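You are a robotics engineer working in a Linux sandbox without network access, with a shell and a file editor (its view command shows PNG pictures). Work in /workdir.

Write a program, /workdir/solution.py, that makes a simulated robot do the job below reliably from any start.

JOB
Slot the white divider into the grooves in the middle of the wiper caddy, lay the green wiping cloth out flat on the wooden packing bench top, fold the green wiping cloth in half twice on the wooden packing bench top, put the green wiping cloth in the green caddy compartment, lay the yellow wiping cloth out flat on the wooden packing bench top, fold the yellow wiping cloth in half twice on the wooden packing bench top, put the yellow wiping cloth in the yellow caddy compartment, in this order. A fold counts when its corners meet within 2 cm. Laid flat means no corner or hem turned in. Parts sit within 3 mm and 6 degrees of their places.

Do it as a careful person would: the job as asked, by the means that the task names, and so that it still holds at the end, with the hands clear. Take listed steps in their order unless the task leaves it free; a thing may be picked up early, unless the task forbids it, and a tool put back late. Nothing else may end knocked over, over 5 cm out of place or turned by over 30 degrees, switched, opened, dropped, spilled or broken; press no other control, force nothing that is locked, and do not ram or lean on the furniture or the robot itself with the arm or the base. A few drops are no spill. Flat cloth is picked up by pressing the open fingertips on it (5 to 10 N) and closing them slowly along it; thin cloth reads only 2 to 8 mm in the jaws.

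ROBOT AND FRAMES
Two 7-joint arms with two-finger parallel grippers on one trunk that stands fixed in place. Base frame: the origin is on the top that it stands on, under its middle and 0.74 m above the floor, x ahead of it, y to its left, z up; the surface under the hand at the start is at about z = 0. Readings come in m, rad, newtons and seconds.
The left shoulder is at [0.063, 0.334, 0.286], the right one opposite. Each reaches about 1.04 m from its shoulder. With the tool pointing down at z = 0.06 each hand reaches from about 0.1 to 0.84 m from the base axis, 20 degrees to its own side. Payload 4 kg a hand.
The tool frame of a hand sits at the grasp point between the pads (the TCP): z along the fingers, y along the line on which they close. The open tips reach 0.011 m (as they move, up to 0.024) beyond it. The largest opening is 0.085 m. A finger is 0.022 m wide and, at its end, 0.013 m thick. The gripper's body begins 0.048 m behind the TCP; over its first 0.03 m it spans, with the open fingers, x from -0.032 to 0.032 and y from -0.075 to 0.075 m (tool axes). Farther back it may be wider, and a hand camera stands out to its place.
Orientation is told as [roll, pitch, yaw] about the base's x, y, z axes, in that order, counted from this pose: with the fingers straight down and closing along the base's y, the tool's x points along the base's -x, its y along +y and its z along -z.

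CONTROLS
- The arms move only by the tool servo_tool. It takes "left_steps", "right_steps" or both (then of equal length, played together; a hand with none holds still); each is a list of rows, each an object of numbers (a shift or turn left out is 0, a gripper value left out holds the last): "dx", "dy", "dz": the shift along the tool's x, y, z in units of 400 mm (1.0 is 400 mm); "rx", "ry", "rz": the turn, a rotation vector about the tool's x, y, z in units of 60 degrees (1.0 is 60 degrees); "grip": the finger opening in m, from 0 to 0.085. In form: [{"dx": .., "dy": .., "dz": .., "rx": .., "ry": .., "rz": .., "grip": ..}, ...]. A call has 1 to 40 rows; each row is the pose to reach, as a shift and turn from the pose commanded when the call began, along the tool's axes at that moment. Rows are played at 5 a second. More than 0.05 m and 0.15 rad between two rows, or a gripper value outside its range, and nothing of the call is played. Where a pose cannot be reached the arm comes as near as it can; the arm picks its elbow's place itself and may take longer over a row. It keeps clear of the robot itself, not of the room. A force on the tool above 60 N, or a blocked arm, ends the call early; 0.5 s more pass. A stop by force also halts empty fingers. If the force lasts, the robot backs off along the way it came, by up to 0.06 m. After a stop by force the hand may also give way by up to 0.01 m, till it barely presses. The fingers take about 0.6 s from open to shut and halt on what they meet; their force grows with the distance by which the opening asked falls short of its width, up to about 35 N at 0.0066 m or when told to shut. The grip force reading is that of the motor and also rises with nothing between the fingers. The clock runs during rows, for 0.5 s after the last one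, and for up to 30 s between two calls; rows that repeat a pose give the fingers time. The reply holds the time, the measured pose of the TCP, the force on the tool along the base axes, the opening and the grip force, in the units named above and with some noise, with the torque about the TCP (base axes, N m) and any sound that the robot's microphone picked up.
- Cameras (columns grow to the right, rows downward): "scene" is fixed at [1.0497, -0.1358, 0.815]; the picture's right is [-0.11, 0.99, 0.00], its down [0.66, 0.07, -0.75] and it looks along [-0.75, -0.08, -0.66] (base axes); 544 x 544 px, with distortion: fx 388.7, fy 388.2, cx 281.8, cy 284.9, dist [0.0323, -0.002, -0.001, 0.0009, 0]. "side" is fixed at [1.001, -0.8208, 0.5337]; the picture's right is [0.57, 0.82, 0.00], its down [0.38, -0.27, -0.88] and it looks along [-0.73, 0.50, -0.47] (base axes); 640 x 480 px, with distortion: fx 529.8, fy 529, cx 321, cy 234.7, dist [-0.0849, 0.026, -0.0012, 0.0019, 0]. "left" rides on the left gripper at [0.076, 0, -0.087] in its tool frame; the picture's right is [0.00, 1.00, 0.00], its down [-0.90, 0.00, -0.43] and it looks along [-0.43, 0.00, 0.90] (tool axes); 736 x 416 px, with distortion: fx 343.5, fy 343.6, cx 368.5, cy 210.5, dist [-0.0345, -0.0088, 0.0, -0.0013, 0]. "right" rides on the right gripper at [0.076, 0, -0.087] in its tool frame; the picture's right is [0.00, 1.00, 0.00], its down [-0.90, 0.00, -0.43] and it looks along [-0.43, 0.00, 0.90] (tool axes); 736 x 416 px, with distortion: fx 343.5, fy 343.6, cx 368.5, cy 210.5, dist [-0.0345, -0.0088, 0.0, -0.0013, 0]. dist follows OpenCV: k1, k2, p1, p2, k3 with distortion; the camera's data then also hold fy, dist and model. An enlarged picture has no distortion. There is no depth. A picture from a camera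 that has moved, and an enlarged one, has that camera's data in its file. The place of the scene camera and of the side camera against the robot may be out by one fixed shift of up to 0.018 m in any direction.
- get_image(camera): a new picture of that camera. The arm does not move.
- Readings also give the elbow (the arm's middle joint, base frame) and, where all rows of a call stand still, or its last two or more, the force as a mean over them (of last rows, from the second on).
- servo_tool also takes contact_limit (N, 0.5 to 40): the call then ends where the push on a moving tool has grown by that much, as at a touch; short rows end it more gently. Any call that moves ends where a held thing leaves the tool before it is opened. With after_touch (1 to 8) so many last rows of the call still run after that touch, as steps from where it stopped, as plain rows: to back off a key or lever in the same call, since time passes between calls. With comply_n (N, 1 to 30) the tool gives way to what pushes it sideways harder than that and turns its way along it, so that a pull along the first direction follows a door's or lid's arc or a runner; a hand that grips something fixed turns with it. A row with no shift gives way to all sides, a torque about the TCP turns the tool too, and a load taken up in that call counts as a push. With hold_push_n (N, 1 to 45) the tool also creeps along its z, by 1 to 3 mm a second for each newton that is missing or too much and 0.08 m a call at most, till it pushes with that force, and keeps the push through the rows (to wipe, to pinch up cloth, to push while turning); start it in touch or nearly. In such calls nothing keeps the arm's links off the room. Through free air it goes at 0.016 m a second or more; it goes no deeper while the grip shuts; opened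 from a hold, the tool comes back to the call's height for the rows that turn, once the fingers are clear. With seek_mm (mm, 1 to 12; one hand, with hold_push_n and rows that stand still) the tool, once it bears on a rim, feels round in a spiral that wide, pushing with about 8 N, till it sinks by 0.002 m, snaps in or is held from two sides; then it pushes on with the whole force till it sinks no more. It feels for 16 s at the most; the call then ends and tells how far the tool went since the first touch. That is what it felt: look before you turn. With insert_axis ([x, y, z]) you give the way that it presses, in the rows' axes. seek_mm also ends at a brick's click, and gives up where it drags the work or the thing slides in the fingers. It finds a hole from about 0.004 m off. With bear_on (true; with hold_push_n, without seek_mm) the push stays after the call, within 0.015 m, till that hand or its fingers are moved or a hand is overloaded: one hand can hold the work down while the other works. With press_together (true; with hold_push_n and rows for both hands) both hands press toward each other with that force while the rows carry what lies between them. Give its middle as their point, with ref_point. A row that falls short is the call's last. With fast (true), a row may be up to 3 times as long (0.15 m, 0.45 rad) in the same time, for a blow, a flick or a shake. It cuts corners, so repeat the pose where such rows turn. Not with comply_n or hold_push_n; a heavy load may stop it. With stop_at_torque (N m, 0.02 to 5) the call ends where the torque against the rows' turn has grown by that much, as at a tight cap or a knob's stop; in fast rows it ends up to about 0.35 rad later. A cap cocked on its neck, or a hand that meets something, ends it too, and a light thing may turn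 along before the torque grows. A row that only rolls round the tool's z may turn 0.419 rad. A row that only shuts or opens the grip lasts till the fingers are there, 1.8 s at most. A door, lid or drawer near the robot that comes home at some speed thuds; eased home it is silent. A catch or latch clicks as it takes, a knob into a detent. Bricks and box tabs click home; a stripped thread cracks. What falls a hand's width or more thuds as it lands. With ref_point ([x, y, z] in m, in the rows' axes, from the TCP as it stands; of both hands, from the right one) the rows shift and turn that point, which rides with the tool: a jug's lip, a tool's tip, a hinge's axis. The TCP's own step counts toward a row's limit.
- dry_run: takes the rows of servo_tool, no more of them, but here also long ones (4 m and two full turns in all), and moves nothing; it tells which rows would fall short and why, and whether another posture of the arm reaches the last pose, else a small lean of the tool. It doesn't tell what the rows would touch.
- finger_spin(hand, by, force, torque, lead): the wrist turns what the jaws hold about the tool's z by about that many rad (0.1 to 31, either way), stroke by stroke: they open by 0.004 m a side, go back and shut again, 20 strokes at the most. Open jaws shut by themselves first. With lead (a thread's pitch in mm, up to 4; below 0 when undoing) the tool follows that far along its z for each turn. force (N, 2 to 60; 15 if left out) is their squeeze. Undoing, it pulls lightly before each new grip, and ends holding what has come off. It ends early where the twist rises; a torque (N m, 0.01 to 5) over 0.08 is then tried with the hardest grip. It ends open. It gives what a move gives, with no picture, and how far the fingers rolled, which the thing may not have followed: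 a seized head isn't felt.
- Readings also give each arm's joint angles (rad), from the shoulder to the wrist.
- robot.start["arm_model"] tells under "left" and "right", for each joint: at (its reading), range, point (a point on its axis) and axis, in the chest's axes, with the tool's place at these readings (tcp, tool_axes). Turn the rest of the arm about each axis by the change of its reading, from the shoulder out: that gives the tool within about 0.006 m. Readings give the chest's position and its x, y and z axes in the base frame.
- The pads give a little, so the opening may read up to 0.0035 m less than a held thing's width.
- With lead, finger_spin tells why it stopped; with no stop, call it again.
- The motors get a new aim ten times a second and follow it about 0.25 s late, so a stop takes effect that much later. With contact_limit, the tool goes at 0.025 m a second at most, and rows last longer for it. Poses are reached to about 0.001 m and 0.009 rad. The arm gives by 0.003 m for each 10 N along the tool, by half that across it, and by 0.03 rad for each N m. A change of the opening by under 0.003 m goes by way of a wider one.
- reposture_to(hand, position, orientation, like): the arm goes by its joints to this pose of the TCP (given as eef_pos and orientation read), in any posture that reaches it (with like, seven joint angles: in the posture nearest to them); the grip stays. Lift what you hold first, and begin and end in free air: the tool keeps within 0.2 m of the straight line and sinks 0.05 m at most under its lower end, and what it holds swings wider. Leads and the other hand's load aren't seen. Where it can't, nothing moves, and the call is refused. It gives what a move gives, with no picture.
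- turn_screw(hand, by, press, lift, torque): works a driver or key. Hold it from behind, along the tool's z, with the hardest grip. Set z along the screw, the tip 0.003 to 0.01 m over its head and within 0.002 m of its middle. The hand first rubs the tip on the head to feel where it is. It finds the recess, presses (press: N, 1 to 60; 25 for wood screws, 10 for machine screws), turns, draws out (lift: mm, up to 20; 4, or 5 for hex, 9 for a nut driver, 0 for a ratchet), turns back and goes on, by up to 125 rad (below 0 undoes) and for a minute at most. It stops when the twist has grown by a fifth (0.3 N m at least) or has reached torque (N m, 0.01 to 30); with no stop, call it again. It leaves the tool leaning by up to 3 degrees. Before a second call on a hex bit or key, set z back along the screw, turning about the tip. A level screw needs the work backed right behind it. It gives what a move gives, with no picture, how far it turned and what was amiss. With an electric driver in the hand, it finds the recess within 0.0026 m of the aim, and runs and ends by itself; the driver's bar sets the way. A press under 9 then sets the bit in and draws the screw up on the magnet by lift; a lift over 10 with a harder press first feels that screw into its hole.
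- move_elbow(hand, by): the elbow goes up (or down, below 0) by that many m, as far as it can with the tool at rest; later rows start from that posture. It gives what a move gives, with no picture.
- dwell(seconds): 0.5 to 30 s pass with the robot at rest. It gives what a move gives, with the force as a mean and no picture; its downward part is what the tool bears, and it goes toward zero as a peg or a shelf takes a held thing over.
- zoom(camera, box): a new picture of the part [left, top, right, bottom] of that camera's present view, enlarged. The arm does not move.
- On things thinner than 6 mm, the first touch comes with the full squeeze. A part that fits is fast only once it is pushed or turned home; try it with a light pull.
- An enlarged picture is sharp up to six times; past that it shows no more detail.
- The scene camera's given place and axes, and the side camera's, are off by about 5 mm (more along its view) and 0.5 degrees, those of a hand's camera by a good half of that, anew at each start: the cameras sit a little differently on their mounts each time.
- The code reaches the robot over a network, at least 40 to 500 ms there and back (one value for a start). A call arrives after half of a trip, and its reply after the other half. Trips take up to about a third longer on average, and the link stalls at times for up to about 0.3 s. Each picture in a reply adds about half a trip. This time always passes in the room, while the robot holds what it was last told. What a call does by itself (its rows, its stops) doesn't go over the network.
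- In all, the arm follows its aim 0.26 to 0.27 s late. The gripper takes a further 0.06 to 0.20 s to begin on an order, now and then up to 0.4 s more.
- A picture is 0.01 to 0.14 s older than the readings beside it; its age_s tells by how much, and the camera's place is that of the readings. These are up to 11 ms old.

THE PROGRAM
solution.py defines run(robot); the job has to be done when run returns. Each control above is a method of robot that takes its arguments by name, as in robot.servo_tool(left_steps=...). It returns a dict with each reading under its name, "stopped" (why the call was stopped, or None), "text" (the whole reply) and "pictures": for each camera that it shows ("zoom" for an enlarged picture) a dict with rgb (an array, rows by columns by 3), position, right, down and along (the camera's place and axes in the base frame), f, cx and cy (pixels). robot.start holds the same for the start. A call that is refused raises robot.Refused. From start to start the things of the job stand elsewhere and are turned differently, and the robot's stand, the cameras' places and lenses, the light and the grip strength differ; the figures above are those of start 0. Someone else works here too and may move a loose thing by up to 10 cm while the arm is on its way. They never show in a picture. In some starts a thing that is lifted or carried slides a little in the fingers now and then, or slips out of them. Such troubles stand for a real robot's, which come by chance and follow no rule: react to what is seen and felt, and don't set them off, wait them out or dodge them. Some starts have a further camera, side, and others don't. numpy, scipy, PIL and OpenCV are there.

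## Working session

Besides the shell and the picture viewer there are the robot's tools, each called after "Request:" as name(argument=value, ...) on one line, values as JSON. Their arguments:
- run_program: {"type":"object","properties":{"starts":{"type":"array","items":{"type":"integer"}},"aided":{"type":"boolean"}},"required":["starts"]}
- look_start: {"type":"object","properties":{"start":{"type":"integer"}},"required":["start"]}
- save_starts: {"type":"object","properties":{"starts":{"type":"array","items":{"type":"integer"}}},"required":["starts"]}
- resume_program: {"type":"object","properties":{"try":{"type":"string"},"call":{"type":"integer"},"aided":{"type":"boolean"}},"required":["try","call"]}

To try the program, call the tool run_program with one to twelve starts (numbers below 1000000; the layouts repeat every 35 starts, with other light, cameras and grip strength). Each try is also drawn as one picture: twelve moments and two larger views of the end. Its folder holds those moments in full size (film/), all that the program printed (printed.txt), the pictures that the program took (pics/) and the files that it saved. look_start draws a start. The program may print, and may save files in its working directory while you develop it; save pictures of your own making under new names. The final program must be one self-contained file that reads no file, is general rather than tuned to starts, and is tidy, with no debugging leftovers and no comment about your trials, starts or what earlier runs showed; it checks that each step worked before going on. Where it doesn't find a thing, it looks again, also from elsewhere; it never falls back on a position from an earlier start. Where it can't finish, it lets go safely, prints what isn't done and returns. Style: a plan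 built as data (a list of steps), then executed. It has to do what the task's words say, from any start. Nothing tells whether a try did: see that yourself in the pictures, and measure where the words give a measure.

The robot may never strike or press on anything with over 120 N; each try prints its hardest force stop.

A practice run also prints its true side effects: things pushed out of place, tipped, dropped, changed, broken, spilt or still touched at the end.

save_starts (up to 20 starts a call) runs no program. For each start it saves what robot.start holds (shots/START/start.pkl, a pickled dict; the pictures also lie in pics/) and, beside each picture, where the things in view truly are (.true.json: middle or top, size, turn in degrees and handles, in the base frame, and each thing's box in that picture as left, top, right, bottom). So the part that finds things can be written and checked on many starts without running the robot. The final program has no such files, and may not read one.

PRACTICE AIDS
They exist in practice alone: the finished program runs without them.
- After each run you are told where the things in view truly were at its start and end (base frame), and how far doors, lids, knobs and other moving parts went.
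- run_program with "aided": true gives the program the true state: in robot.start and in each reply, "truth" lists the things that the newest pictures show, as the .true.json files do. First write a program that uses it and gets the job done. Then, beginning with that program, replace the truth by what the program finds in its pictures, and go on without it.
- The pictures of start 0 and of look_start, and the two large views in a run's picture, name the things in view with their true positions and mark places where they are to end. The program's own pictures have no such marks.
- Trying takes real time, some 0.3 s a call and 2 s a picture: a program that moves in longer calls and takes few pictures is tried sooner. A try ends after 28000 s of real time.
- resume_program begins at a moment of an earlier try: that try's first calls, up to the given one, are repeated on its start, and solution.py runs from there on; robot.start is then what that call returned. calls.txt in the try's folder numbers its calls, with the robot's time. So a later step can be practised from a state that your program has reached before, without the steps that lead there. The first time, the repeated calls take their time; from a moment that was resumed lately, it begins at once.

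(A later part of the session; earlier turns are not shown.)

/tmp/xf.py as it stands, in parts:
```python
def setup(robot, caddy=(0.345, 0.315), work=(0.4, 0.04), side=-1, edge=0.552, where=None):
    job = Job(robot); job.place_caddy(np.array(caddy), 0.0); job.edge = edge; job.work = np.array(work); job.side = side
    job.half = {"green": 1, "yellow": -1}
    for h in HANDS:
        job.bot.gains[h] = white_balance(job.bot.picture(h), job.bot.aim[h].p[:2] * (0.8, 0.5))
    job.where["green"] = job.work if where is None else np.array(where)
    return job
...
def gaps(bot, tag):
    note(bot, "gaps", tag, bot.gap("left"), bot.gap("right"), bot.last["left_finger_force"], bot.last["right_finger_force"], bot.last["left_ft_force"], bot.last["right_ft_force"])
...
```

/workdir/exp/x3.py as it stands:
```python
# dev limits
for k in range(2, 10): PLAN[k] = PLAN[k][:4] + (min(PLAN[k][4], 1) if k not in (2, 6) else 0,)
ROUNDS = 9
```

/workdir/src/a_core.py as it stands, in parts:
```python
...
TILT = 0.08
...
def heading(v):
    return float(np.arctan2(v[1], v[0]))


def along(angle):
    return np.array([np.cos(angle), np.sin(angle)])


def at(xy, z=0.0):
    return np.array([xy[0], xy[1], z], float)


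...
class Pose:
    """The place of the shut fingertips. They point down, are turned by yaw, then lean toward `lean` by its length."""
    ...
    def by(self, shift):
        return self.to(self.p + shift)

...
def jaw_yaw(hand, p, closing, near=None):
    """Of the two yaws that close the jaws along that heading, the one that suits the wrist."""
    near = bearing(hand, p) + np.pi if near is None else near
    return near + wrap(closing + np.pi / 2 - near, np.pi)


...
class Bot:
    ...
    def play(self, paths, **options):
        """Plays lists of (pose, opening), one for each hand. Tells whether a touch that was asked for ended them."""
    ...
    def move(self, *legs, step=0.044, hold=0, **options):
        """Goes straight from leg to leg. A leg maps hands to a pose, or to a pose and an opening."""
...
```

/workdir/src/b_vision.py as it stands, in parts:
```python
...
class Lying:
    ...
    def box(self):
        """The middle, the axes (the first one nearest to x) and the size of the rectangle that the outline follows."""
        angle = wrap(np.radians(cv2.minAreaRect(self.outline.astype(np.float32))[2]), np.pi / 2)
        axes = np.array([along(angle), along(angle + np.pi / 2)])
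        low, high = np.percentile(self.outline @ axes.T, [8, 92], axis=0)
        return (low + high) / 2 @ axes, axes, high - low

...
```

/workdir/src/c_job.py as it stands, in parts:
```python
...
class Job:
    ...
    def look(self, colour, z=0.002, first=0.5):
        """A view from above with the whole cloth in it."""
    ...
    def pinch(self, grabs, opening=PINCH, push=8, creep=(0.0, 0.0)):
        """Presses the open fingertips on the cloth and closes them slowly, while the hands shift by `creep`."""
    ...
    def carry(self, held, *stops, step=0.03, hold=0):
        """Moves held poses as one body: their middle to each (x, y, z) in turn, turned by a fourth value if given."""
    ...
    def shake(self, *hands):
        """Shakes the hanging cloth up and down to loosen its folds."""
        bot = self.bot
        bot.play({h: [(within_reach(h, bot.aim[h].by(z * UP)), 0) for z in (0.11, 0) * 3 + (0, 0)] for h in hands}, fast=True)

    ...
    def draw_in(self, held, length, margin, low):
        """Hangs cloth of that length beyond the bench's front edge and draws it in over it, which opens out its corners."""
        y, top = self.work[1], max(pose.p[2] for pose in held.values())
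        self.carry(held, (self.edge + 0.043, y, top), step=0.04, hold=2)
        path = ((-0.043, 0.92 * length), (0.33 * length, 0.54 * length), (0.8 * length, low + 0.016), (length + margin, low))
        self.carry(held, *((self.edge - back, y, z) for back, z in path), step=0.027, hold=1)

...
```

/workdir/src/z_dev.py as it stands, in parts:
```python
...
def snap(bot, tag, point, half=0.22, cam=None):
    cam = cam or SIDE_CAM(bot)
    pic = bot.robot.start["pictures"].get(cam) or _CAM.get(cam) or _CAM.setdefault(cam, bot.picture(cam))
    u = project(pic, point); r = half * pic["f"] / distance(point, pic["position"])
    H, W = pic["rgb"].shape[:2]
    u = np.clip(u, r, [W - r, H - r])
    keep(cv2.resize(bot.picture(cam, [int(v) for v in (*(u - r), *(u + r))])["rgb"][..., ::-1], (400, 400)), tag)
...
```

```bash
cd /workdir; cat src/c_job.py | sed -n 420,540p; cat src/d_plan.py src/z_dev.py; cat /tmp/xf.py
```

```text
                                    + 3 * sum(distance(place[1], other) < 0.05 for other in avoid)):
            for hand in ("right", "left"):
                grab = self.pinch_pose(hand, spot, u)
                if grab is not None:
                    note(self.bot, "PICK flaw", r3(flaw), hand)  # dev
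                    mark({hand: grab})  # dev
                    return {hand: grab}
        raise Trouble("the cloth is out of reach")

    def lay_by_hem(self, turn, way, bunched):
        """Lifts the pinched hem and lays the cloth down anew."""
        held = self.held(*HANDS)
        start = (held["left"].p + held["right"].p)[:2] / 2
        path = ((0, 0.05), (0.1, 0.13), (0.4, 0.22), (0.7, 0.28), (1, 0.3))
        self.carry(held, *((*(start + (self.work - start) * s), z, turn * s) for s, z in path), step=0.04)
        if bunched:
            self.shake(*HANDS)
        if way < 0:
            unheld = max(SIDE - 2 * INSET[0] - distance(held["left"].p, held["right"].p), 0)
            self.draw_in(self.held(*HANDS), SIDE - INSET[1] - PINCH / 2, 0.003 + 0.25 * unheld, 0.024)
        else:
            self.draw_out(self.held(*HANDS))
        self.smooth_out(along(0) * way, *HANDS)

    def trail(self, hand):
        """Shakes the cloth out from one hand and trails it over the bench's edge, so that a corner shows."""
        bot = self.bot
        start = bot.aim[hand]
        high = Pose((self.work[0], start.p[1], 0.36), bearing(hand, self.work) + np.pi)
        bot.move(*({hand: within_reach(hand, pose)} for pose in (start.by(0.2 * UP), high)))
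        self.shake(hand)
        self.carry(self.held(hand), at(high.p, 0.42))
        self.draw_in(self.held(hand), SIDE, 0.07, 0.03)
        self.drop(-along(0), hand)

    # ------------------------------------------------------------ folding and stowing

    def fold_grabs(self, view):
        centre, (u, v), size = view.box()
        return self.pinch_pair({h: centre + s * v * (size[1] / 2 - 0.013) for h, s in zip(HANDS, (1, -1))}, {h: u for h in HANDS})

    def lay_doubled(self, colour, hands, opening, turn, size):
        """Lifts the pinched middle line, so that the halves come together, lays them down and checks their corners."""
        held = self.held(*hands)
        middle = np.mean([pose.p[:2] for pose in held.values()], 0)
        self.carry(held, (*middle, 0.125), (*middle, 0.14, turn), step=0.025)
        self.draw_in(self.held(*hands), (SIDE - opening) / 2, 0.035, 0.012)
        self.drop(-along(0), *hands)
        self.where[colour] = np.array([self.edge - 0.1, self.work[1]])
        view = self.look(colour, 0.0017 * SIDE ** 2 / size.prod(), 0.36)
        note(self.bot, "FOLD extra", r3(view.box()[2] - size), "gap", r3(view.corner_gap(size)))  # dev
        snap(self.bot, "folded", [*view.centre, 0.0], 0.75 * size[1], cam="scene")  # dev
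        if view.corner_gap(size) > CORNER_GAP or (view.box()[2] - size).min() < -0.014 or view.misfit()[1] > 0.02:
            raise Trouble("the corners do not meet")

    def fold_once(self, colour):
        _, (u, _), size = self.view.box()
        self.pinch(self.fold_grabs(self.view))
        self.lay_doubled(colour, HANDS, PINCH, -heading(u), size * (0.5, 1))

    def fold_again(self, colour):
        """Pinches the strip's middle till both layers have come along, which shows in its ends, and doubles it."""
        bot, size = self.bot, self.view.box()[2]
        for opening, push in DEEP_PINCHES:
            if self.view.relief() > 0.25 and self.iron(*self.view.lump()):
                self.look(colour, 0.0034, 0.36)
            centre, (u, v), _ = self.view.box()
            if self.view.corner_gap(size) > CORNER_GAP:
                break
            with suppress(Trouble):
                self.pinch({"left": self.pinch_pose("left", centre, v, np.pi)}, opening, push)
            if bot.holds("left"):
                ends = strip_ends(bot.picture("left"), colour, bot.aim["left"].p[:2], v)
                note(bot, "ENDS", opening, push, r3(ends), "shrink", r3(size[1] - sum(ends)))  # dev
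                keep(cv2.resize(bot.picture("left")["rgb"][..., ::-1], (400, 400)), "ends")  # dev
                if size[1] - sum(ends) > 0.45 * opening and abs(ends[0] - ends[1]) < 0.008:
                    return self.lay_doubled(colour, ["left"], opening, -np.pi / 2 - heading(u), size[::-1] * (0.5, 1))
                self.spread(self.held("left"), v, [(gap, 0) for gap in np.linspace(0, min(opening + 0.006, WIDE), 11)])
            bot.rise(0.12, "left")
            self.look(colour, 0.0034, 0.36)
        raise Trouble("the two layers did not come up together")

    def stow(self, colour):
        """Pins the folded cloth with one finger, pushes its last fold up against it with the other one,
        and draws the cloth over the rim into its compartment."""
        bot = self.bot
        self.find_caddy_again()
        centre, (u, _), size = self.look(colour, 0.007, 0.36).box()
        spot, way = centre - u * (size[0] / 2 - BITE + DEEP_PINCH / 2), -self.side * self.axes[1]
        turn = wrap(heading(way) - heading(-u))
        grab = Pose(at(spot, 0.003), jaw_yaw("left", spot, heading(u), np.pi - turn / 2), TILT * u)
        self.pinch({"left": grab}, DEEP_PINCH, creep=u * (DEEP_PINCH - 0.01) / 2)
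        snap(bot, "clasp", [*spot + 0.03 * u, 0.01], 0.08)  # dev
        goal = self.caddy + self.half[colour] * self.axes[0] * (CADDY[0] / 4 + 0.002)
        held = self.held("left")
        start = held["left"].p[:2]
        self.carry(held, (*start, 0.02), (*(start + 0.03 * u), 0.075), (*(start + 0.06 * u), 0.13), (*(goal - 0.125 * way), 0.13, turn), hold=2)
        snap(bot, "stow", [*goal - 0.1 * way, 0.08], 0.12, cam="scene")  # dev
        path = ((-0.125, 0.11), (-0.07, 0.085), (-0.02, 0.05), (0.012, 0.028), (0.024, 0.014))
        self.carry(held, *((*(goal + way * s), z, turn) for s, z in path), step=0.02, hold=1)
        bot.play({"left": [(bot.aim["left"].by(at(way * (gap - 0.012) / 3)), gap) for gap in (0.02, 0.028, 0.036, 0.044, 0.044)]})
        bot.move(*({"left": bot.aim["left"].by(at(way * s, z))} for s, z in ((0.002, 0.012), (0.015, 0.035), (0.015, 0.13))), step=0.025)
        self.where[colour] = goal
        view = self.look(colour, 0.011, 0.36)
        snap(bot, "stowed", [*goal, 0.02], 0.1, cam="scene")  # dev
        note(bot, "STOW off", r3(view.centre - goal), r3(view.box()[2][::-1] - size), r3(np.abs((view.outline - goal) @ self.axes.T).max(0)))  # dev
        if np.abs((view.outline - goal) @ self.axes.T).max() > CADDY[1] / 2:
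            raise Trouble("the cloth is not inside its compartment")
        if (view.box()[2][::-1] - size).max() > 0.012 or view.misfit()[0] > 0.02:
            raise Trouble("the fold has come apart")

# ---------------------------------------------------------------- the plan

COLOURS = ("green", "yellow")

# Each step: what it is, what does it and with what, how many steps to go back when it fails, how often it may fail.
PLAN = [
    ("find the caddy and the cloths", Job.survey, (), 0, 3),
    ("slot the divider into the caddy", Job.slot_divider, (), 1, 8),
]
for _colour in COLOURS:
    PLAN += [
        (f"lay the {_colour} cloth out flat", Job.lay_flat, (_colour,), 0, 1),
        (f"fold the {_colour} cloth in half", Job.fold_once, (_colour,), 1, 4),
        (f"fold the {_colour} cloth in half again", Job.fold_again, (_colour,), 2, 4),
        (f"put the {_colour} cloth in its compartment", Job.stow, (_colour,), 3, 3),
    ]


def run(robot):
    job, index, failures = Job(robot), 0, [0] * len(PLAN)
    while index < len(PLAN):
        text, action, arguments, back, allowed = PLAN[index]
        try:
            note(job.bot, "STEP", text)  # dev
            action(job, *arguments)
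            index += 1
        except (Trouble, robot.Refused) as trouble:
            print(f"Could not {text}: {trouble}.")
            note(job.bot, "FAILED", trouble)  # dev
            job.let_go()
            failures[index] += 1
            if failures[index] > allowed:
                break
            index -= back
    for text, *_ in PLAN[index:]:
        print("Not done:", text)


_LOG = open("log.txt", "a")
_N = [0]
_CAM = {}
def r3(x):
    return np.round(np.array(x, float), 3).tolist()
def note(bot, *a):
    print(f"[{bot.last['time_s']:.0f}]", *a, file=_LOG, flush=True)
def keep(im, tag):
    _N[0] += 1
    cv2.imwrite(f"v{_N[0]:02d}_{tag}.png", im)
    return _N[0]
def draw(bot, view, tag):
    m = view.map
    im = np.ascontiguousarray(m.rgb[..., ::-1].transpose(1, 0, 2)[::-1, ::-1])
    P = lambda p: tuple(int(round(300 - x * 1000)) for x in (np.asarray(p)[:2] - m.centre)[::-1])
    for c in view.corners[:5]:
        cv2.circle(im, P(c.tip), 2, (0, 0, 255), -1)
        x, y = P(c.tip - 0.016 * unit(c.back + c.ahead))
        cv2.putText(im, f"{c.flaw:.1f}", (x - 14, y + 5), 0, 0.6, (255, 0, 0), 1, cv2.LINE_AA)
    x, y = np.clip(P(view.centre), 200, 400)
    n = keep(im[y - 200:y + 200, x - 200:x + 200], tag)
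    _CAM["last"] = (im, P, x, y, f"v{n:02d}_{tag}.png")
    note(bot, f"look {n} {tag} area {view.area / SIDE ** 2:.3f} at {r3(view.centre)} flaws {np.round([c.flaw for c in view.corners[:4]], 1).tolist()} hems {np.round([h[0] for h in view.hems()[:1]], 1).tolist()} box {r3(view.box()[2])} misfit {r3(view.misfit())} relief {view.relief():.2f}")
def mark(grabs):
    im, P, x, y, name = _CAM["last"]
    for h, g in grabs.items():
        cv2.line(im, P(g.p + g.R[:, 1] * PINCH / 2), P(g.p - g.R[:, 1] * PINCH / 2), (0, 0, 255) if h == "left" else (255, 0, 255), 3)
    cv2.imwrite(name, im[y - 200:y + 200, x - 200:x + 200])
def snap(bot, tag, point, half=0.22, cam=None):
    cam = cam or SIDE_CAM(bot)
    pic = bot.robot.start["pictures"].get(cam) or _CAM.get(cam) or _CAM.setdefault(cam, bot.picture(cam))
    u = project(pic, point); r = half * pic["f"] / distance(point, pic["position"])
    H, W = pic["rgb"].shape[:2]
    u = np.clip(u, r, [W - r, H - r])
    keep(cv2.resize(bot.picture(cam, [int(v) for v in (*(u - r), *(u + r))])["rgb"][..., ::-1], (400, 400)), tag)
_run = run
def run(robot):
    import traceback
    try:
        _run(robot)
    except Exception as e:
        print(traceback.format_exc()[-900:], file=_LOG, flush=True); print("EXC", repr(e)[:150])
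def SIDE_CAM(bot):
    if "has" not in _CAM:
        try: _CAM["side"] = bot.picture("side"); _CAM["has"] = True
        except Exception: _CAM["has"] = False
    return "side" if _CAM["has"] else "scene"
def fine(pic, view, z, colour):
    import pickle
    pickle.dump(({**pic, "rgb": cv2.imencode(".jpg", pic["rgb"], [1, 96])[1]}, colour, view.map.centre, z), open(f"w{_N[0]:02d}.pkl", "wb"))
    if z > 0.005:
        keep(np.ascontiguousarray(Map(pic, view.centre, z, 0.1, 0.0005).rgb[..., ::-1].transpose(1, 0, 2)[::-1, ::-1]), "fine")
def setup(robot, caddy=(0.345, 0.315), work=(0.4, 0.04), side=-1, edge=0.552, where=None):
    job = Job(robot); job.place_caddy(np.array(caddy), 0.0); job.edge = edge; job.work = np.array(work); job.side = side
    job.half = {"green": 1, "yellow": -1}
    for h in HANDS:
        job.bot.gains[h] = white_balance(job.bot.picture(h), job.bot.aim[h].p[:2] * (0.8, 0.5))
    job.where["green"] = job.work if where is None else np.array(where)
    return job
def own(bot, h, tag):
    keep(cv2.resize(bot.picture(h, [160, 0, 576, 416])["rgb"][..., ::-1], (400, 400)), tag)
def gaps(bot, tag):
    note(bot, "gaps", tag, bot.gap("left"), bot.gap("right"), bot.last["left_finger_force"], bot.last["right_finger_force"], bot.last["left_ft_force"], bot.last["right_ft_force"])
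def sideview(job, centre, way, hand="left", z=0.07, dist=0.2):
    bot = job.bot
    eye = at(centre + way * 0.12, 0.13)
    pose = Pose(eye, heading(way) + np.pi, -way * 0.35)
    bot.move({h: (within_reach(h, pose.by(-pose.R @ CAMERA + (0, 0, 0.03))) if h == hand else job.parked(h), WIDE) for h in HANDS}, hold=1)
    snap2(bot, "edge", hand, at(centre, 0.01), 0.09)
    bot.rise(0.2, hand)
def snap2(bot, tag, cam, point, half):
    pic = bot.picture(cam)
    u = project(pic, point); r = half * pic["f"] / distance(point, pic["position"])
    H, W = pic["rgb"].shape[:2]; r = min(r, H / 2 - 1)
    u = np.clip(u, r, [W - r, H - r])
    keep(cv2.resize(bot.picture(cam, [int(v) for v in (*(u - r), *(u + r))])["rgb"][..., ::-1], (400, 400)), tag)
def two(job, opening=0.08, push=4, a=0.016, b=0.016, near="right", colour="green", soft=None):
    bot = job.bot
    centre, (u, v), size = job.view.box()
    far = "left" if near == "right" else "right"
    turn = (np.pi / 2 if near == "right" else -np.pi / 2) - heading(u)
    grabs = job.pinch_pair({near: centre - u * (size[0] / 2 - a), far: centre + u * (size[0] / 2 - b)}, {h: v for h in HANDS}, turn)
    mark(grabs)
    job.pinch(grabs, opening, push); gaps(bot, "shut")
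    if soft: bot.grip(soft, *HANDS); gaps(bot, "soft")
    own(bot, far, "far")
    held = job.held(*HANDS)
    middle = np.mean([pose.p[:2] for pose in held.values()], 0)
    job.carry(held, (*middle, 0.05), step=0.025, hold=1); gaps(bot, "low"); own(bot, far, "low")
    job.carry(held, (*middle, 0.125), step=0.025, hold=1); gaps(bot, "hang"); own(bot, far, "hang")
    job.carry(held, (*middle, 0.14, turn), step=0.025, hold=1); gaps(bot, "turned"); own(bot, far, "turned")
    snap(bot, "turned", [*middle, 0.07], 0.1, cam="scene")
    job.draw_in(job.held(*HANDS), (SIDE - opening) / 2, 0.035, 0.012); gaps(bot, "laid"); own(bot, far, "laid")
    job.drop(-along(0), *HANDS)
    job.where[colour] = np.array([job.edge - 0.1, job.work[1]])
    view = job.look(colour, 0.007, 0.36)
    snap(bot, "folded", [*view.centre, 0.0], 0.09, cam="scene")
    sideview(job, view.centre, along(np.pi / 4))
def clasp(job, rim, inward, bite, opening, tilt, turn, hand="left", push=8):
    bot = job.bot
    spot = rim + inward * (bite - opening / 2)
    grab = Pose(at(spot, 0.002), jaw_yaw(hand, spot, heading(inward), np.pi - turn / 2), tilt * inward)
    job.pinch({hand: grab}, opening, push, creep=inward * (opening - 0.01) / 2)
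    gaps(bot, "clasp")
def free_end(pic, colour, near):
    m = Map(pic, near, 0.002, (0.09, 0.12))
    mask = largest(ndimage.binary_opening(colour_mask(m.rgb, colour) & m.seen))
    keep(np.ascontiguousarray(cv2.resize(m.rgb, (400, 400))[..., ::-1].transpose(1, 0, 2)[::-1, ::-1]), "end")
    rows = np.nonzero(mask.sum(1) > 25)[0][10:-10]
    hem = np.array([m.xy[r, np.nonzero(mask[r])[0][-1]] for r in rows])
    middle, v, wavy = fit_line(hem)
    u = np.array([v[1], -v[0]])
    band = mask & (np.abs((m.xy - middle) @ u + 0.02) < 0.01)
    sides = np.percentile((m.xy[band] - middle) @ v, [1, 99])
    return middle + v * sides.mean(), u, np.ptp(sides), wavy
def sfold(job, bite=0.05, opening=0.064, tilt=0.05, low=0.06, colour="green", over=0.0, ironing=False):
    bot = job.bot
    centre, (u, v), size = job.view.box()
    way = job.side * v
    turn = wrap(-heading(way))
    clasp(job, centre + way * size[1] / 2, -way, bite, opening, tilt, turn)
    own(bot, "left", "clasp")
    held = job.held("left"); start = held["left"].p[:2]; length = size[1] - bite
    job.carry(held, (*start, 0.02), (*(start - 0.06 * way), 0.12), (*centre, length + 0.025), (*centre, length + 0.025, turn), hold=1)
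    gaps(bot, "hang"); snap(bot, "hang", [*centre, 0.14], 0.16, cam="scene")
    job.draw_in(job.held("left"), length, 0.015, low)
    snap(bot, "drawn", [job.edge - 0.14, job.work[1], 0.03], 0.16, cam="side")
    held = job.held("left"); y = job.work[1]
    job.carry(held, (job.edge - 0.18, y, 0.085), (job.edge - 0.15, y, 0.085), hold=1)
    end, u2, width, wavy = free_end(bot.picture("left"), colour, np.array([job.edge - 0.04, y]))
    note(bot, "free end", r3(end), r3(heading(u2)), r3(width), r3(wavy))
    snap(bot, "apex", [job.edge - 0.1, y, 0.03], 0.12, cam="side")
    goal = end - u2 * (bite - 0.005 - over)
    job.carry(held, *((*(goal - u2 * back), z, heading(u2)) for back, z in ((0.04, 0.06), (0.012, 0.028), (0, 0.012), (0, 0.006))), step=0.02, hold=1)
    gaps(bot, "placed"); snap(bot, "placed", [job.edge - 0.1, y, 0.02], 0.1, cam="side")
    pose = bot.aim["left"]
    bot.play({"left": [(pose.by(at(u2 * (gap - 0.005) / 2, -shortfall(gap))), gap) for gap in (*np.linspace(0.012, opening + 0.006, 7), opening + 0.006)]})
    gaps(bot, "open"); snap(bot, "open", [job.edge - 0.1, y, 0.02], 0.1, cam="side")
    bot.rise(0.12, "left")
    job.where[colour] = end - 0.07 * u2
    view = job.look(colour, 0.007, 0.36)
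    snap(bot, "folded", [*view.centre, 0.0], 0.09, cam="scene")
def reclose(bot, hand, limit=0.0075):
    for _ in range(2):
        if bot.gap(hand) < limit: break
        bot.move({hand: (bot.aim[hand].by(0.001 * UP), bot.gap(hand) + 0.003)}, {hand: (bot.aim[hand].by(0.001 * UP), 0)}, hold=1)
        gaps(bot, "reclosed")
def one(job, opening=0.066, push=4, du=0.0, dv=0.0, hand="left", colour="green", lean=0.0, shake=False, low=0.012, sense=-1):
    bot = job.bot
    centre, (u, v), size = job.view.box()
    job.pinch({hand: job.pinch_pose(hand, centre + du * u + dv * v, v, np.pi)}, opening, push); gaps(bot, "shut")
    reclose(bot, hand)
    own(bot, hand, "pinch")
    held = job.held(hand); middle = held[hand].p[:2]; turn = sense * np.pi / 2 - heading(u)
    job.carry(held, (*middle, 0.125), (*middle, 0.14, turn), step=0.025, hold=1)
    if shake: job.shake(hand)
    gaps(bot, "hang"); snap(bot, "hang", [*middle, 0.08], 0.1, cam="side")
    lay(job, hand, (SIDE - opening) / 2, lean, low)
def lay(job, hand, length, lean=0.0, low=0.012, colour="green"):
    bot = job.bot; y = job.work[1]; yaw = bot.aim[hand].yaw
    bot.move({hand: within_reach(hand, Pose((job.edge + 0.043, y, 0.14), yaw))}, step=0.04, hold=2)
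    path = ((-0.043, 0.92 * length, 0), (0.33 * length, 0.54 * length, 0.7), (0.8 * length, low + 0.016, 1), (length + 0.035, low, 1))
    bot.move(*({hand: within_reach(hand, Pose((job.edge - back, y, z), yaw, (lean * s, 0)))} for back, z, s in path), step=0.027, hold=1)
    gaps(bot, "laid"); snap(bot, "laid", [job.edge - 0.09, y, 0.02], 0.09, cam="side")
    if lean > 0.3:
        p = bot.aim[hand]
        bot.move({hand: (p.by(0.006 * UP), 0.018)}, hold=1)
        bot.move({hand: p.by(0.006 * UP - 0.045 * p.R[:, 2])}, {hand: Pose(p.p + (-0.03, 0, 0.12), yaw)}, step=0.03)
    else: job.drop(-along(0), hand)
    job.where[colour] = np.array([job.edge - 0.1, y])
    job.look(colour, 0.007, 0.36)
def start(robot):
    job = setup(robot, where=(0.45, 0.04)); job.look("green", 0.0034, 0.36); return job
def flat_lay(job, hand, way, lean=1.2, low=0.04, colour="green", end=None):
    """way: direction of the drag"""
    bot = job.bot; p = bot.aim[hand]; end = p.p[:2] + 0.06 * way if end is None else end
    def go(*path, **k): bot.move(*({hand: Pose(at(end - way * back, z), p.yaw, -way * lean * s)} for back, z, s in path), **k)
    go((0.08, 0.125, 0.3), (0.11, 0.12, 0.7), (0.11, 0.11, 1), step=0.03, hold=1)
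    gaps(bot, "leaned"); snap(bot, "leaned", [*(end - 0.13 * way), 0.07], 0.1, cam="scene")
    go((0.08, 0.085, 1), (0.03, low + 0.01, 1), (0, low, 1), step=0.02, hold=1)
    gaps(bot, "laid"); snap(bot, "laid", [*(end - 0.04 * way), 0.02], 0.1, cam="scene")
    bot.move({hand: (bot.aim[hand].by(0.004 * UP), 0.02)})
    go((-0.02, low + 0.004, 0.85), (-0.045, low + 0.006, 0.6), (-0.06, 0.12, 0.2), step=0.02)
    job.where[colour] = end - 0.03 * way
    job.look(colour, 0.007, 0.36)
def one_flat(job, opening=0.066, push=4, du=0.0, dv=0.0, hand="right", skew=0.055, **k):
    bot = job.bot
    centre, (u, v), size = job.view.box()
    job.pinch({hand: job.pinch_pose(hand, centre + du * u + dv * v, along(heading(v) + job.side * skew), np.pi)}, opening, push); gaps(bot, "shut")
    reclose(bot, hand, 0.0095)
    own(bot, hand, "pinch")
    job.carry(job.held(hand), (*bot.aim[hand].p[:2], 0.125), step=0.025, hold=1)
    gaps(bot, "hang")
    flat_lay(job, hand, job.side * v, **k)
def stow2(job, bite=0.045, opening=0.06, colour="green", hand="left", du=0.0):
    bot = job.bot
    centre, (u, v), size = job.view.box()
    inward = job.side * v; way = -job.side * job.axes[1]
    turn = wrap(heading(way) - heading(-inward))
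    clasp(job, centre - inward * size[1] / 2 + du * u, inward, bite, opening, 0.08, 0, hand)
    snap(bot, "clasp", [*(centre - 0.03 * inward), 0.02], 0.09, cam="scene")
    goal = job.caddy + job.half[colour] * job.axes[0] * (CADDY[0] / 4 + 0.002)
    held = job.held(hand); start = held[hand].p[:2]; goal = goal + du * job.axes[0]
    job.carry(held, (*start, 0.02), (*start, 0.06), (*(goal - 0.125 * way), 0.085, turn), step=0.025)
    path = ((-0.07, 0.07), (-0.02, 0.05), (0.015, 0.028), (0.028, 0.012))
    job.carry(held, *((*(goal + way * s), z, turn) for s, z in path), step=0.02, hold=1)
    gaps(bot, "in"); snap(bot, "in", [*goal, 0.02], 0.1, cam="scene")
    bot.play({hand: [(bot.aim[hand].by(at(way * (gap - 0.012) / 3)), gap) for gap in (0.02, 0.028, 0.036, 0.044, 0.044)]})
    bot.move(*({hand: bot.aim[hand].by(at(way * s, z))} for s, z in ((0.002, 0.012), (0.015, 0.035), (0.015, 0.13))), step=0.025)
    job.where[colour] = goal
    job.look(colour, 0.011, 0.36)
    snap(bot, "stowed", [*goal, 0.02], 0.1, cam="scene")
def true_up(job, h, f, phi, shift=0.0, hand="left", push=3, opening=0.06, inset=0.016, z=0.007, colour="green"):
    """h: way to the hems, f: way to the first fold"""
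    bot = job.bot
    centre, axes, size = job.view.box()
    h = max((*axes, *-axes), key=lambda a: a @ h); f = max((*axes, *-axes), key=lambda a: a @ f)
    lh, lf = np.abs(axes @ h) @ size, np.abs(axes @ f) @ size
    spot = centre + f * (lf / 2 - inset) + h * (lh / 2 - opening / 2 - 0.025)
    pivot = centre - h * lh / 2; angle = phi * np.sign(cross(h, f))
    g = Pose(at(spot, z), jaw_yaw(hand, spot, heading(h), bot.aim[hand].yaw))
    mark({hand: g})
    job.approach({hand: g}, opening)
    bot.play({hand: [(bot.aim[hand].by(-0.004 * UP), opening)] * 6}, hold_push_n=push)
    a = bot.aim[hand]; note(bot, "gaps pressed", r3(a.p[2] + shortfall(opening)), bot.last[hand + "_ft_force"][2])
    b = Pose(at(pivot + shift * h) + turned(angle) @ (a.p - at(pivot)), a.yaw + angle)
    bot.play({hand: [(a.mix(b, s), opening) for s in (*np.linspace(0, 1, 6)[1:], 1)]}, hold_push_n=push)
    snap(bot, "drag", [*centre, 0.02], 0.1, cam="scene")
    bot.rise(0.1, hand)
    job.look(colour, 0.007, 0.36)
```

```bash
cd /workdir; cat src/b_vision.py; cat tools/var.sh tools/multi.sh tools/build.sh; cat /tmp/x3.py; cat /tmp/sub.py; ls
```

```text
# ---------------------------------------------------------------- pictures

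def camera_axes(pic):
    return np.array([pic[k] for k in ("right", "down", "along")])


def project(pic, points):
    x, y, depth = np.moveaxis((np.asarray(points, float) - pic["position"]) @ camera_axes(pic).T, -1, 0)
    x, y = x / np.maximum(depth, 1e-3), y / np.maximum(depth, 1e-3)
    k1, k2, p1, p2, k3 = pic.get("dist", np.zeros(5))
    r2 = np.minimum(x * x + y * y, 2.5)
    k = 1 + r2 * (k1 + r2 * (k2 + r2 * k3))
    x, y = x * k + 2 * p1 * x * y + p2 * (r2 + 2 * x * x), y * k + p1 * (r2 + 2 * y * y) + 2 * p2 * x * y
    return np.stack([pic["cx"] + pic["f"] * x, pic["cy"] + pic.get("fy", pic["f"]) * y], -1)


def chroma(rgb):
    r, g, b = np.moveaxis(np.log(rgb.astype(np.float32) + 4), -1, 0)
    return np.stack([g - r, g - b], -1)


def warmth(rgb):
    return chroma(rgb) @ [-1, 1]


def colour_mask(rgb, colour):
    over_red, over_blue = np.moveaxis(chroma(cv2.GaussianBlur(rgb, (0, 0), 0.7)), -1, 0)
    if colour == "green":
        return (over_red > 0.172) & (over_blue > 0.05)
    return (over_blue + 0.8 * over_red > 0.4) & (over_blue > 0.42) & (over_red < 0.17)


def largest(mask):
    labels, n = ndimage.label(mask)
    return labels == 1 + np.argmax(np.bincount(labels.ravel())[1:]) if n else mask


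def outline_of(mask, place, step):
    """The anticlockwise outline of a mask, in points that are one step apart."""
    c = max(cv2.findContours(mask.astype(np.uint8), cv2.RETR_EXTERNAL, cv2.CHAIN_APPROX_NONE)[0], key=len)[:, 0]
    c = place(ndimage.gaussian_filter1d(c.astype(float), 1.0, axis=0, mode="wrap"))
    c = c if cross(c, np.roll(c, -1, 0)).sum() > 0 else c[::-1]
    c = np.vstack([c, c[:1]])
    s = np.r_[0, np.cumsum(np.linalg.norm(np.diff(c, axis=0), axis=1))]
    return np.stack([np.interp(np.arange(0, s[-1], step), s, column) for column in c.T], 1)


def turning(outline, span):
    """How far an outline turns left within `span` points before and after each of its points."""
    a, b = outline - np.roll(outline, span, 0), np.roll(outline, -span, 0) - outline
    return np.arctan2(cross(a, b), (a * b).sum(1))


def fit_line(points):
    """The middle, the direction from first to last, and the scatter."""
    middle = points.mean(0)
    u = np.linalg.svd(points - middle, full_matrices=False)[2][0]
    u = u if u @ (points[-1] - points[0]) > 0 else -u
    return middle, u, float(np.sqrt(np.mean(cross(points - middle, u) ** 2)))


class Map:
    """A picture redrawn as a map of a level plane. Its columns count along `angle`, its rows a quarter turn left."""

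    def __init__(self, pic, centre, z, half, step=0.001, angle=0.0):
        self.centre, self.step = np.array(centre[:2], float), step
        self.axes = np.array([along(angle), along(angle + np.pi / 2)])
        self.middle = np.round(np.broadcast_to(half, 2) / step)
        self.xy = self.place(np.stack(np.meshgrid(*(np.arange(2 * n + 1) for n in self.middle)), -1))
        u = project(pic, np.dstack([self.xy, np.full(self.xy.shape[:2], z)])).astype(np.float32)
        self.seen = ((u > 1) & (u < np.array(pic["rgb"].shape[1::-1]) - 2)).all(-1)
        self.rgb = cv2.remap(pic["rgb"], u[..., 0], u[..., 1], cv2.INTER_LINEAR)

    def place(self, cells):
        return self.centre + (cells - self.middle) * self.step @ self.axes

    def sample(self, image, xy):
        cells = (np.asarray(xy) - self.centre) @ self.axes.T / self.step + self.middle
        return ndimage.map_coordinates(image.astype(np.float32), [cells[..., 1], cells[..., 0]], order=1, mode="nearest")

    def mean(self, image, size, shift=(0, 0)):
        """For each cell, the mean of the image over a box of that size that lies that far from the cell."""
        box = cv2.blur(image.astype(np.float32), tuple(int(round(s / self.step)) | 1 for s in size))
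        return ndimage.shift(box, -np.round(np.array(shift[::-1]) / self.step), order=0)


def best_match(pic, centre, z, half, score):
    """The best (value, place, angle) of a score that is worked out on maps turned every way."""
    found = []
    for angle in np.radians(np.arange(-90, 90, 5)):
        m = Map(pic, centre, z, half, 0.003, angle)
        values = score(m)
        cell = np.unravel_index(values.argmax(), values.shape)
        found.append((float(values[cell]), m.xy[cell], angle))
    return max(found, key=lambda f: f[0])


# ---------------------------------------------------------------- bench, caddy and divider

def white_balance(pic, centre):
    """Gains that give the bench top its usual colour."""
    m = Map(pic, centre, 0, (0.18, 0.3), 0.004)
    tints = chroma(m.rgb)[m.seen & (warmth(m.rgb) > 0.2)]
    mode = np.median(tints, 0)
    for _ in range(5):
        mode = tints[np.linalg.norm(tints - mode, axis=1) < 0.1].mean(0)
    red, blue = np.exp(mode - WOOD)
    return np.array([red, 1, blue]) / max(red, 1, blue)


def bench_share(pic, centre):
    """How much of a cloth's room about that place shows bare bench."""
    m = Map(pic, centre, 0, SIDE / 2 + 0.02, 0.004)
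    return float(((warmth(m.rgb) > 0.1) & m.seen).mean())


def front_edge(pic, near):
    """The x at which the bench top ends, ahead of that place."""
    m = Map(pic, near + [0.1, 0], 0, (0.15, 0.025))
    profile = np.median(warmth(m.rgb) * m.seen, 0)
    return m.xy[0, np.nonzero(profile > 0.5 * np.percentile(profile, 75))[0][-1], 0] - 0.008


def caddy_score(m):
    wood = (np.linalg.norm(chroma(cv2.blur(m.rgb, (3, 3))) - WOOD, axis=-1) < 0.15) & m.seen
    inside = m.mean(m.seen & ~wood, CADDY - 0.02)
    flanks = [m.mean(wood, (CADDY[0], 0.012), (0, s * (CADDY[1] / 2 + 0.02))) for s in (1, -1)]
    ends = [m.mean(wood, (0.009, CADDY[1]), (s * (CADDY[0] / 2 + 0.012), 0)) for s in (1, -1)]
    return inside * (0.7 * np.minimum(*flanks) + 0.15 * sum(ends))


def measure_caddy(pic, centre, angle):
    """The middle and direction of the rim's outline, in a picture taken from above its middle."""
    across = np.arange(0.02, -0.02, -0.00025)
    places = np.r_[-0.16:-0.03:0.02, 0.04:0.17:0.02]

    def edge(m, axis, sign, where):
        warm, found = warmth(m.rgb), []
        for t in where:
            xy = (m.centre + m.axes[axis] * sign * (CADDY[axis] / 2 + across[:, None, None])
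                  + m.axes[1 - axis] * (t + np.arange(-4, 5)[:, None] * 0.001))
            fall = -ndimage.gaussian_filter1d(m.sample(warm, xy).mean(1), 3, order=1)
            k = int(np.clip(fall.argmax(), 8, len(fall) - 9))
            weight = np.maximum(fall[k - 8:k + 9] - 0.3 * fall[k], 0)
            found.append(sign * (across[k - 8:k + 9] @ weight / (weight.sum() + 1e-9)))
        return np.array(found)

    for _ in range(3):
        m = Map(pic, centre, RIM, CADDY / 2 + 0.03, 0.0005, angle)
        sides = (edge(m, 1, 1, places) + edge(m, 1, -1, places)) / 2
        ends = [np.median(edge(m, 0, s, (-0.074, -0.066, 0.066, 0.074))) for s in (1, -1)]
        slope = np.median((sides[7:] - sides[:7]) / (places[7:] - places[:7]))
        centre = m.centre + m.axes[0] * np.mean(ends) + m.axes[1] * np.median(sides - slope * places)
        angle += slope
    return centre, angle


def label_side(pic, centre, angle, colour):
    """+1 or -1: the half of the caddy, along its direction, whose floor has a label of that colour."""
    m = Map(pic, centre, 0.004, CADDY / 2 - 0.015, 0.002, angle)
    over_red, over_blue = np.moveaxis(chroma(m.rgb), -1, 0)
    label = (over_blue > 0.18) & ((over_red > 0.2) == (colour == "green"))
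    side = np.sign((m.xy[label] - centre) @ m.axes[0]).sum()
    if abs(side) < 50:
        raise Trouble(f"the {colour} compartment was not found")
    return np.sign(side)


def whiteness(m):
    return m.rgb.min(-1).astype(np.float32) * m.seen


def divider_score(m):
    white = whiteness(m)
    lift = m.mean(white, (0.03, 0.008)) - np.maximum(*(m.mean(white, (0.03, 0.009), (0, s)) for s in (-0.036, 0.036)))
    parts = [m.mean(lift, (0, 0), (s, 0)) for s in (-0.06, -0.03, 0, 0.03, 0.06)]
    beyond = np.maximum(*(m.mean(lift, (0, 0), (s, 0)) for s in (-0.125, 0.125)))
    return (np.min(parts, 0) + np.mean(parts, 0) - np.maximum(beyond, 0)) / 2


def measure_divider(pic, centre, angle, z=DIVIDER[2]):
    """The middle, direction, length and width of the divider's top face."""
    m = Map(pic, centre, z, (0.13, 0.06), 0.0005, angle)
    white = cv2.GaussianBlur(whiteness(m), (0, 0), 1)
    top = np.percentile(white[100:141, 160:361], 80)
    points = m.xy[largest(ndimage.binary_opening(white > (top + np.median(white)) / 2, iterations=3))]
    if len(points) < 500:
        return centre, angle, 0.0, 0.0
    centre, u, _ = fit_line(points)
    s, t = (points - centre) @ u, cross(u, points - centre)
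    ends = np.percentile(s[np.abs(t) <= max(0.0015, np.percentile(np.abs(t), 5))], [0.2, 99.8])
    return centre + u * ends.mean(), heading(u), ends[1] - ends[0], t[np.abs(s) < 0.06].std() * np.sqrt(12)


# ---------------------------------------------------------------- cloth

def spot_cloth(pic, centre, colour):
    """Roughly where that cloth lies, or None."""
    m = Map(pic, centre, 0.01, (0.36, 0.6), 0.004)
    mask = largest(ndimage.binary_opening(colour_mask(m.rgb, colour) & m.seen))
    return m.xy[mask].mean(0) if mask.sum() * m.step ** 2 > 0.005 else None


def strip_ends(pic, colour, centre, v):
    """How far a pinched strip reaches from that centre along v and against it, near its open hems."""
    m = Map(pic, centre + 0.04 * np.array([v[1], -v[0]]), 0.003, (0.16, 0.012), angle=heading(v))
    places = (m.xy[0, (colour_mask(m.rgb, colour) & m.seen).mean(0) > 0.5] - centre) @ v
    return places.max(initial=0), -places.min(initial=0)


class Site:
    """A place on a cloth's outline, the two ways that lead from it over the cloth, and how unfit it is for a pinch."""

    def __init__(self, cloth, index, tip, back, ahead, flaw):
        self.index, self.tip, self.back, self.ahead = index, tip, back, ahead
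        s, t = np.mgrid[0.005:0.045:0.002, 0.005:0.045:0.002]
        self.flaw = flaw + cloth.map.sample(cloth.shade, tip + s[..., None] * back + t[..., None] * ahead).std() / 0.05

    def ways(self, sense):
        """The way along the outline in that sense, and the way square to it into the cloth."""
        u = self.ahead if sense > 0 else self.back
        return u, sense * np.array([-u[1], u[0]])


class Lying:
    """A cloth seen from above."""

    def __init__(self, pic, colour, centre, z):
        m = self.map = Map(pic, centre, z, 0.3)
        self.mask = ndimage.binary_fill_holes(largest(ndimage.binary_opening(colour_mask(m.rgb, colour) & m.seen)))
        self.area = self.mask.sum() * m.step ** 2
        self.found = self.area > 0.005
        if not self.found:
            return
        self.whole = not (self.mask & ~ndimage.binary_erosion(m.seen, iterations=3)).any()
        self.centre = m.xy[self.mask].mean(0)
        self.outline = outline_of(self.mask, m.place, m.step)
        self.shade = cv2.GaussianBlur(np.log(m.rgb.astype(np.float32) + 4).mean(-1), (0, 0), 1.5)
        self.bend = turning(self.outline, 8)
        vertices = (self.bend == ndimage.maximum_filter1d(self.bend, 17, mode="wrap")) & (self.bend > 0.6)
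        self.corners = sorted(map(self.corner, np.nonzero(vertices)[0]), key=lambda c: c.flaw)
        wood = (warmth(cv2.blur(m.rgb, (5, 5))) > 0.1) & ~colour_mask(m.rgb, "yellow")
        self.room = ndimage.distance_transform_edt(ndimage.binary_closing(wood | self.mask, iterations=3)) * m.step

    def room_at(self, xy):
        """How far the nearest thing is that is neither bench top nor this cloth."""
        return float(self.map.sample(self.room, [xy])[0])

    def line(self, index, sense, first, last):
        return fit_line(self.outline[(index + sense * np.arange(first, last)) % len(self.outline)])

    def corner(self, index):
        (a, back, wavy_a), (b, ahead, wavy_b) = self.line(index, -1, 4, 40), self.line(index, 1, 4, 40)
        tip = a + back * cross(b - a, ahead) / (cross(back, ahead) + 1e-12)
        blunt = distance(tip, self.outline[index])
        skew = abs(np.degrees(np.arccos(np.clip(back @ ahead, -1, 1))) - 90)
        flaw = skew / 12 + (wavy_a + wavy_b) / 0.0015 + min(blunt, 0.02) / 0.005
        return Site(self, index, tip if blunt < 0.008 else self.outline[index], back, ahead, flaw)

    def edge(self, index, sense):
        """A site on the outline from which a straight piece of it runs on in that sense."""
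        _, u, wavy = self.line(index, sense, 0, 36)
        return Site(self, index, self.outline[index], *(sense * np.array([-u[1], u[0]]), u)[::sense], 0.8 + wavy / 0.00075)

    def hems(self):
        """(flaw, end, end) for smooth stretches of hem that start at a corner. An end is its place and its two ways."""
        found, count = [], len(self.outline)
        tangent = np.roll(self.outline, -10, 0) - np.roll(self.outline, 10, 0)
        inward = tangent[:, ::-1] * (-1, 1) / np.linalg.norm(tangent, axis=1, keepdims=True)
        band = self.outline[:, None] + inward[:, None] * np.arange(0.005, 0.03, 0.003)[:, None]
        rolled = self.map.sample(self.shade, band).std(1) / 0.025
        for a in self.corners[:4]:
            for sense in (1, -1):
                run = (a.index + sense * np.arange(round(1.08 * SIDE / self.map.step))) % count
                kinks = np.nonzero(np.abs(self.bend[run[22:]]) > 0.55)[0]
                run = run[:kinks[0] + 34] if len(kinks) else run
                sites = [(k, self.edge(run[k], -sense)) for k in range(134, len(run) - 10, 6)]
                sites += [(k, b) for b in self.corners for k in np.nonzero(run == b.index)[0] if k > 134]
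                for k, b in sites:
                    ends, span = [(a.tip, *a.ways(sense)), (b.tip, *b.ways(-sense))], distance(a.tip, b.tip)
                    skew = np.arccos(np.clip(-ends[0][1] @ ends[1][1], -1, 1))
                    flaw = 0.8 * a.flaw + 0.5 * b.flaw + np.median(rolled[run[:k]]) + skew / 0.5 + abs(span - SIDE) / 0.045
                    found.append((flaw, *ends))
        return sorted(found, key=lambda f: f[0])

    def box(self):
        """The middle, the axes (the first one nearest to x) and the size of the rectangle that the outline follows."""
        angle = wrap(np.radians(cv2.minAreaRect(self.outline.astype(np.float32))[2]), np.pi / 2)
        axes = np.array([along(angle), along(angle + np.pi / 2)])
        low, high = np.percentile(self.outline @ axes.T, [8, 92], axis=0)
        return (low + high) / 2 @ axes, axes, high - low

    def misfit(self):
        """How far the outline strays from that rectangle, and how far it stays from the rectangle's corners."""
        centre, axes, size = self.box()
        points = (self.outline - centre) @ axes.T
        stray = np.abs((np.abs(points) - size / 2).max(1)).max()
        return stray, max(np.linalg.norm(points - size / 2 * (a, b), axis=1).min() for a in (1, -1) for b in (1, -1))

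    def corner_gap(self, size):
        """How far apart the corners of a cloth are that was folded to that size, with its fold toward the robot.
        The longer half sticks out by half of their distance, and a half that lies askew by all of it."""
        centre, axes, seen = self.box()
        x, y = ((self.outline - centre) @ axes.T).T
        longer, wider = x.max() + seen[0] / 2 - size[0], np.ptp(y[x > seen[0] / 2 - 0.04]) - size[1]
        return float(np.hypot(2 * max(longer - 0.003, 0), max(wider - 0.002, 0)))

    def tips(self):
        """(shortfall, place, way out) for each corner of a squarish cloth: by how much it stays behind the lines of its hems."""
        centre, axes, size = self.box()
        found = []
        for signs in ((1, 1), (1, -1), (-1, 1), (-1, -1)):
            way = unit(signs @ axes)
            index = int(np.argmin(np.linalg.norm(self.outline - centre - size / 2 * signs @ axes, axis=1)))
            (a, u, _), (b, v, _) = self.line(index, -1, 14, 44), self.line(index, 1, 14, 44)
            tip = a + u * cross(b - a, v) / (cross(u, v) + 1e-12)
            found.append((float(np.linalg.norm(self.outline - tip, axis=1).min()), self.outline[index], way))
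        return sorted(found, key=lambda f: -f[0])

    def creases(self):
        """The shading by creases and lumps, cell by cell."""
        inner = ndimage.binary_erosion(self.mask, iterations=6).astype(np.float32)
        level = cv2.GaussianBlur(self.shade * inner, (0, 0), 20) / (cv2.GaussianBlur(inner, (0, 0), 20) + 1e-6)
        return (self.shade - level) * inner

    def relief(self):
        return float(np.percentile(np.abs(self.creases())[self.mask], 99.8))

    def lump(self):
        """The place of the strongest crease, and the way across it that leads off the cloth."""
        creases = self.creases()
        strength = cv2.GaussianBlur(creases ** 2, (0, 0), 6)
        place = self.map.xy[np.unravel_index(strength.argmax(), strength.shape)]
        near = ndimage.binary_erosion(self.mask, iterations=8) & (np.linalg.norm(self.map.xy - place, axis=-1) < 0.025)
        slopes = np.stack(np.gradient(cv2.GaussianBlur(creases, (0, 0), 1.5))[::-1], -1)[near]
        way = np.linalg.eigh(slopes.T @ slopes)[1][:, 1]
        return place, way * np.sign(way @ (place - self.centre))
#!/bin/bash
# var.sh lib 'python body of _run'
cd /workdir; cat $1 > /tmp/xv.py; echo "def _run(robot): $2" >> /tmp/xv.py; tools/build.sh /tmp/xv.py
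#!/bin/bash
# multi.sh 'NNN NNN ..' width cols tagre
cd /workdir
python3 - "$1" "$2" "$3" "$4" <<'PY'
import sys,glob,re; sys.path.insert(0,'tools')
from mont import mont
F=[];Lb=[]
for n in sys.argv[1].split():
  for d in sorted(glob.glob(f'runs/{n}_start*')):
    for f in sorted(glob.glob(d+'/v[0-9]*.png'),key=lambda f:int(f.split('/v')[-1].split('_')[0])):
        t=f.split('/')[-1][1:-4]
        if re.fullmatch(sys.argv[4],t.split('_')[1]): F.append(f);Lb.append(n+':'+t)
mont(F,'view/a.png',int(sys.argv[3]),int(sys.argv[2]),Lb)
PY
for n in $1; do echo $n $(grep -hE 'gaps|!|Error|Trouble' runs/${n}_*/log.txt | sed -E 's/\[[0-9]+\] gaps //; s/ \[.*//; s/0\.08[0-9]+ //' | cut -c1-100| tr '\n' ';'); done
#!/bin/bash
# build.sh [extra.py]: dev build ; build.sh final: the tidy file
cd /workdir
if [ "$1" = final ]; then cat src/a_core.py src/b_vision.py src/c_job.py src/d_plan.py | grep -v '# dev$' > solution.py
else cat src/a_core.py src/b_vision.py src/c_job.py src/d_plan.py src/z_dev.py $1 > solution.py; fi
python3 -m py_compile solution.py && (python3 -m pyflakes solution.py 2>/dev/null; true)
# dev limits
for k in range(2, 10): PLAN[k] = PLAN[k][:4] + (min(PLAN[k][4], 1) if k not in (2, 6) else 0,)
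ROUNDS = 16
_look = Job.look
def _limited(self, *a, **k):
    if self.bot.last["time_s"] > LIMIT: raise SystemError("dev time limit")
    return _look(self, *a, **k)
Job.look = _limited
LIMIT = 800
def sub(f,a,b,n=1):
    s=open(f).read()
    assert s.count(a)>=1,(f,a)
    assert n==0 or s.count(a)==n,(f,a,s.count(a))
    open(f,'w').write(s.replace(a,b))
def between(f,a,b,new):
    s=open(f).read(); i=s.index(a); j=s.index(b,i) if b else len(s)
    open(f,'w').write(s[:i]+new+s[j:])
A,B,C,D,Z=[f'/workdir/src/{x}.py' for x in('a_core','b_vision','c_job','d_plan','z_dev')]
__pycache__
exp
old
pics
runs
shots
solution.py
src
start0
tools
view
```

```bash
cd /workdir; cat >> /tmp/xf.py <<'EOF'
def relay(job, bite=0.052, opening=0.066, colour="green", dv=0.0, low=0.014, shake=False):
    bot = job.bot
    centre, (u, v), size = job.view.box()
    spot = centre - u * (size[0] / 2 - bite + opening / 2) + dv * v
    grab = Pose(at(spot, 0.003), jaw_yaw("left", spot, heading(u), np.pi), TILT * u)
    job.pinch({"left": grab}, opening, creep=u * (opening - 0.01) / 2); gaps(bot, "clasp")
    snap(bot, "clasp", [*spot + 0.03 * u, 0.01], 0.09, cam="side")
    held = job.held("left"); start = held["left"].p[:2]; turn = -heading(u); y = job.work[1]
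    job.carry(held, (*start, 0.02), (*(start + 0.03 * u), 0.075), (*(start + 0.06 * u), 0.13), (job.edge + 0.043, y, 0.13, turn), hold=2)
    if shake: job.shake("left")
    gaps(bot, "hang"); snap(bot, "hang", [job.edge + 0.043, y, 0.08], 0.1, cam="scene")
    job.draw_in(job.held("left"), 0.095, 0.03, low)
    gaps(bot, "laid"); snap(bot, "laid", [job.edge - 0.09, y, 0.02], 0.09, cam="side")
    way = -along(0)
    bot.play({"left": [(bot.aim["left"].by(at(way * (gap - 0.012) / 3)), gap) for gap in (0.02, 0.028, 0.036, 0.044, 0.044)]})
    bot.move(*({"left": bot.aim["left"].by(at(way * s, z))} for s, z in ((0.002, 0.012), (0.015, 0.035), (0.015, 0.13))), step=0.025)
    job.where[colour] = np.array([job.edge - 0.1, y])
    job.look(colour, 0.007, 0.36)
def start2(robot):
    job = setup(robot, where=(0.45, 0.04)); job.look("green", 0.007, 0.36); return job
EOF
tools/var.sh /tmp/xf.py 'job = start2(robot); relay(job); relay(job); sideview(job, job.view.centre, along(0.7))'; sed -n 74,80p runs/058_start8/calls.txt | cut -c1-150
```

```text
74 160.6 s servo_tool
75 161.9 s servo_tool
76 166.1 s servo_tool
77 166.2 s zoom
78 170.5 s servo_tool
79 172.3 s servo_tool
80 174.1 s servo_tool
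```

Request:
resume_program(try="058_start8", call=77)

```text
start 8: the program ran to its end; ended at 227 s after 38 calls; force stops 0; side effects: none; picture: runs/059_start8/film.png
truly, at the start (base frame, m): white divider middle [0.415, 0.525, 0.018], turned 48.0 degrees; green wiping cloth middle [0.404, -0.317, 0.016]; wooden packing bench top top [0.17, 0.175, 0.0], turned -90.0 degrees; green caddy compartment top [0.44, 0.315, 0.004], turned 90.0 degrees; yellow wiping cloth middle [0.132, -0.185, 0.021]; yellow caddy compartment top [0.25, 0.315, 0.004], turned 90.0 degrees; wiper caddy middle [0.345, 0.315, 0.02], turned 90.0 degrees
truly, at the end (base frame, m): white divider middle [0.415, 0.525, 0.018], turned 48.0 degrees; green wiping cloth middle [0.449, 0.037, 0.007]; wooden packing bench top top [0.17, 0.175, 0.0], turned -90.0 degrees; green caddy compartment top [0.44, 0.315, 0.004], turned 90.0 degrees; yellow wiping cloth middle [0.132, -0.185, 0.021]; yellow caddy compartment top [0.25, 0.315, 0.004], turned 90.0 degrees; wiper caddy middle [0.345, 0.315, 0.02], turned 90.0 degrees; loose chain link middle [0.403, 0.0, -0.193], turned 94.0 degrees; white crossbar middle [0.402, 0.185, -0.199], turned 93.0 degrees
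```

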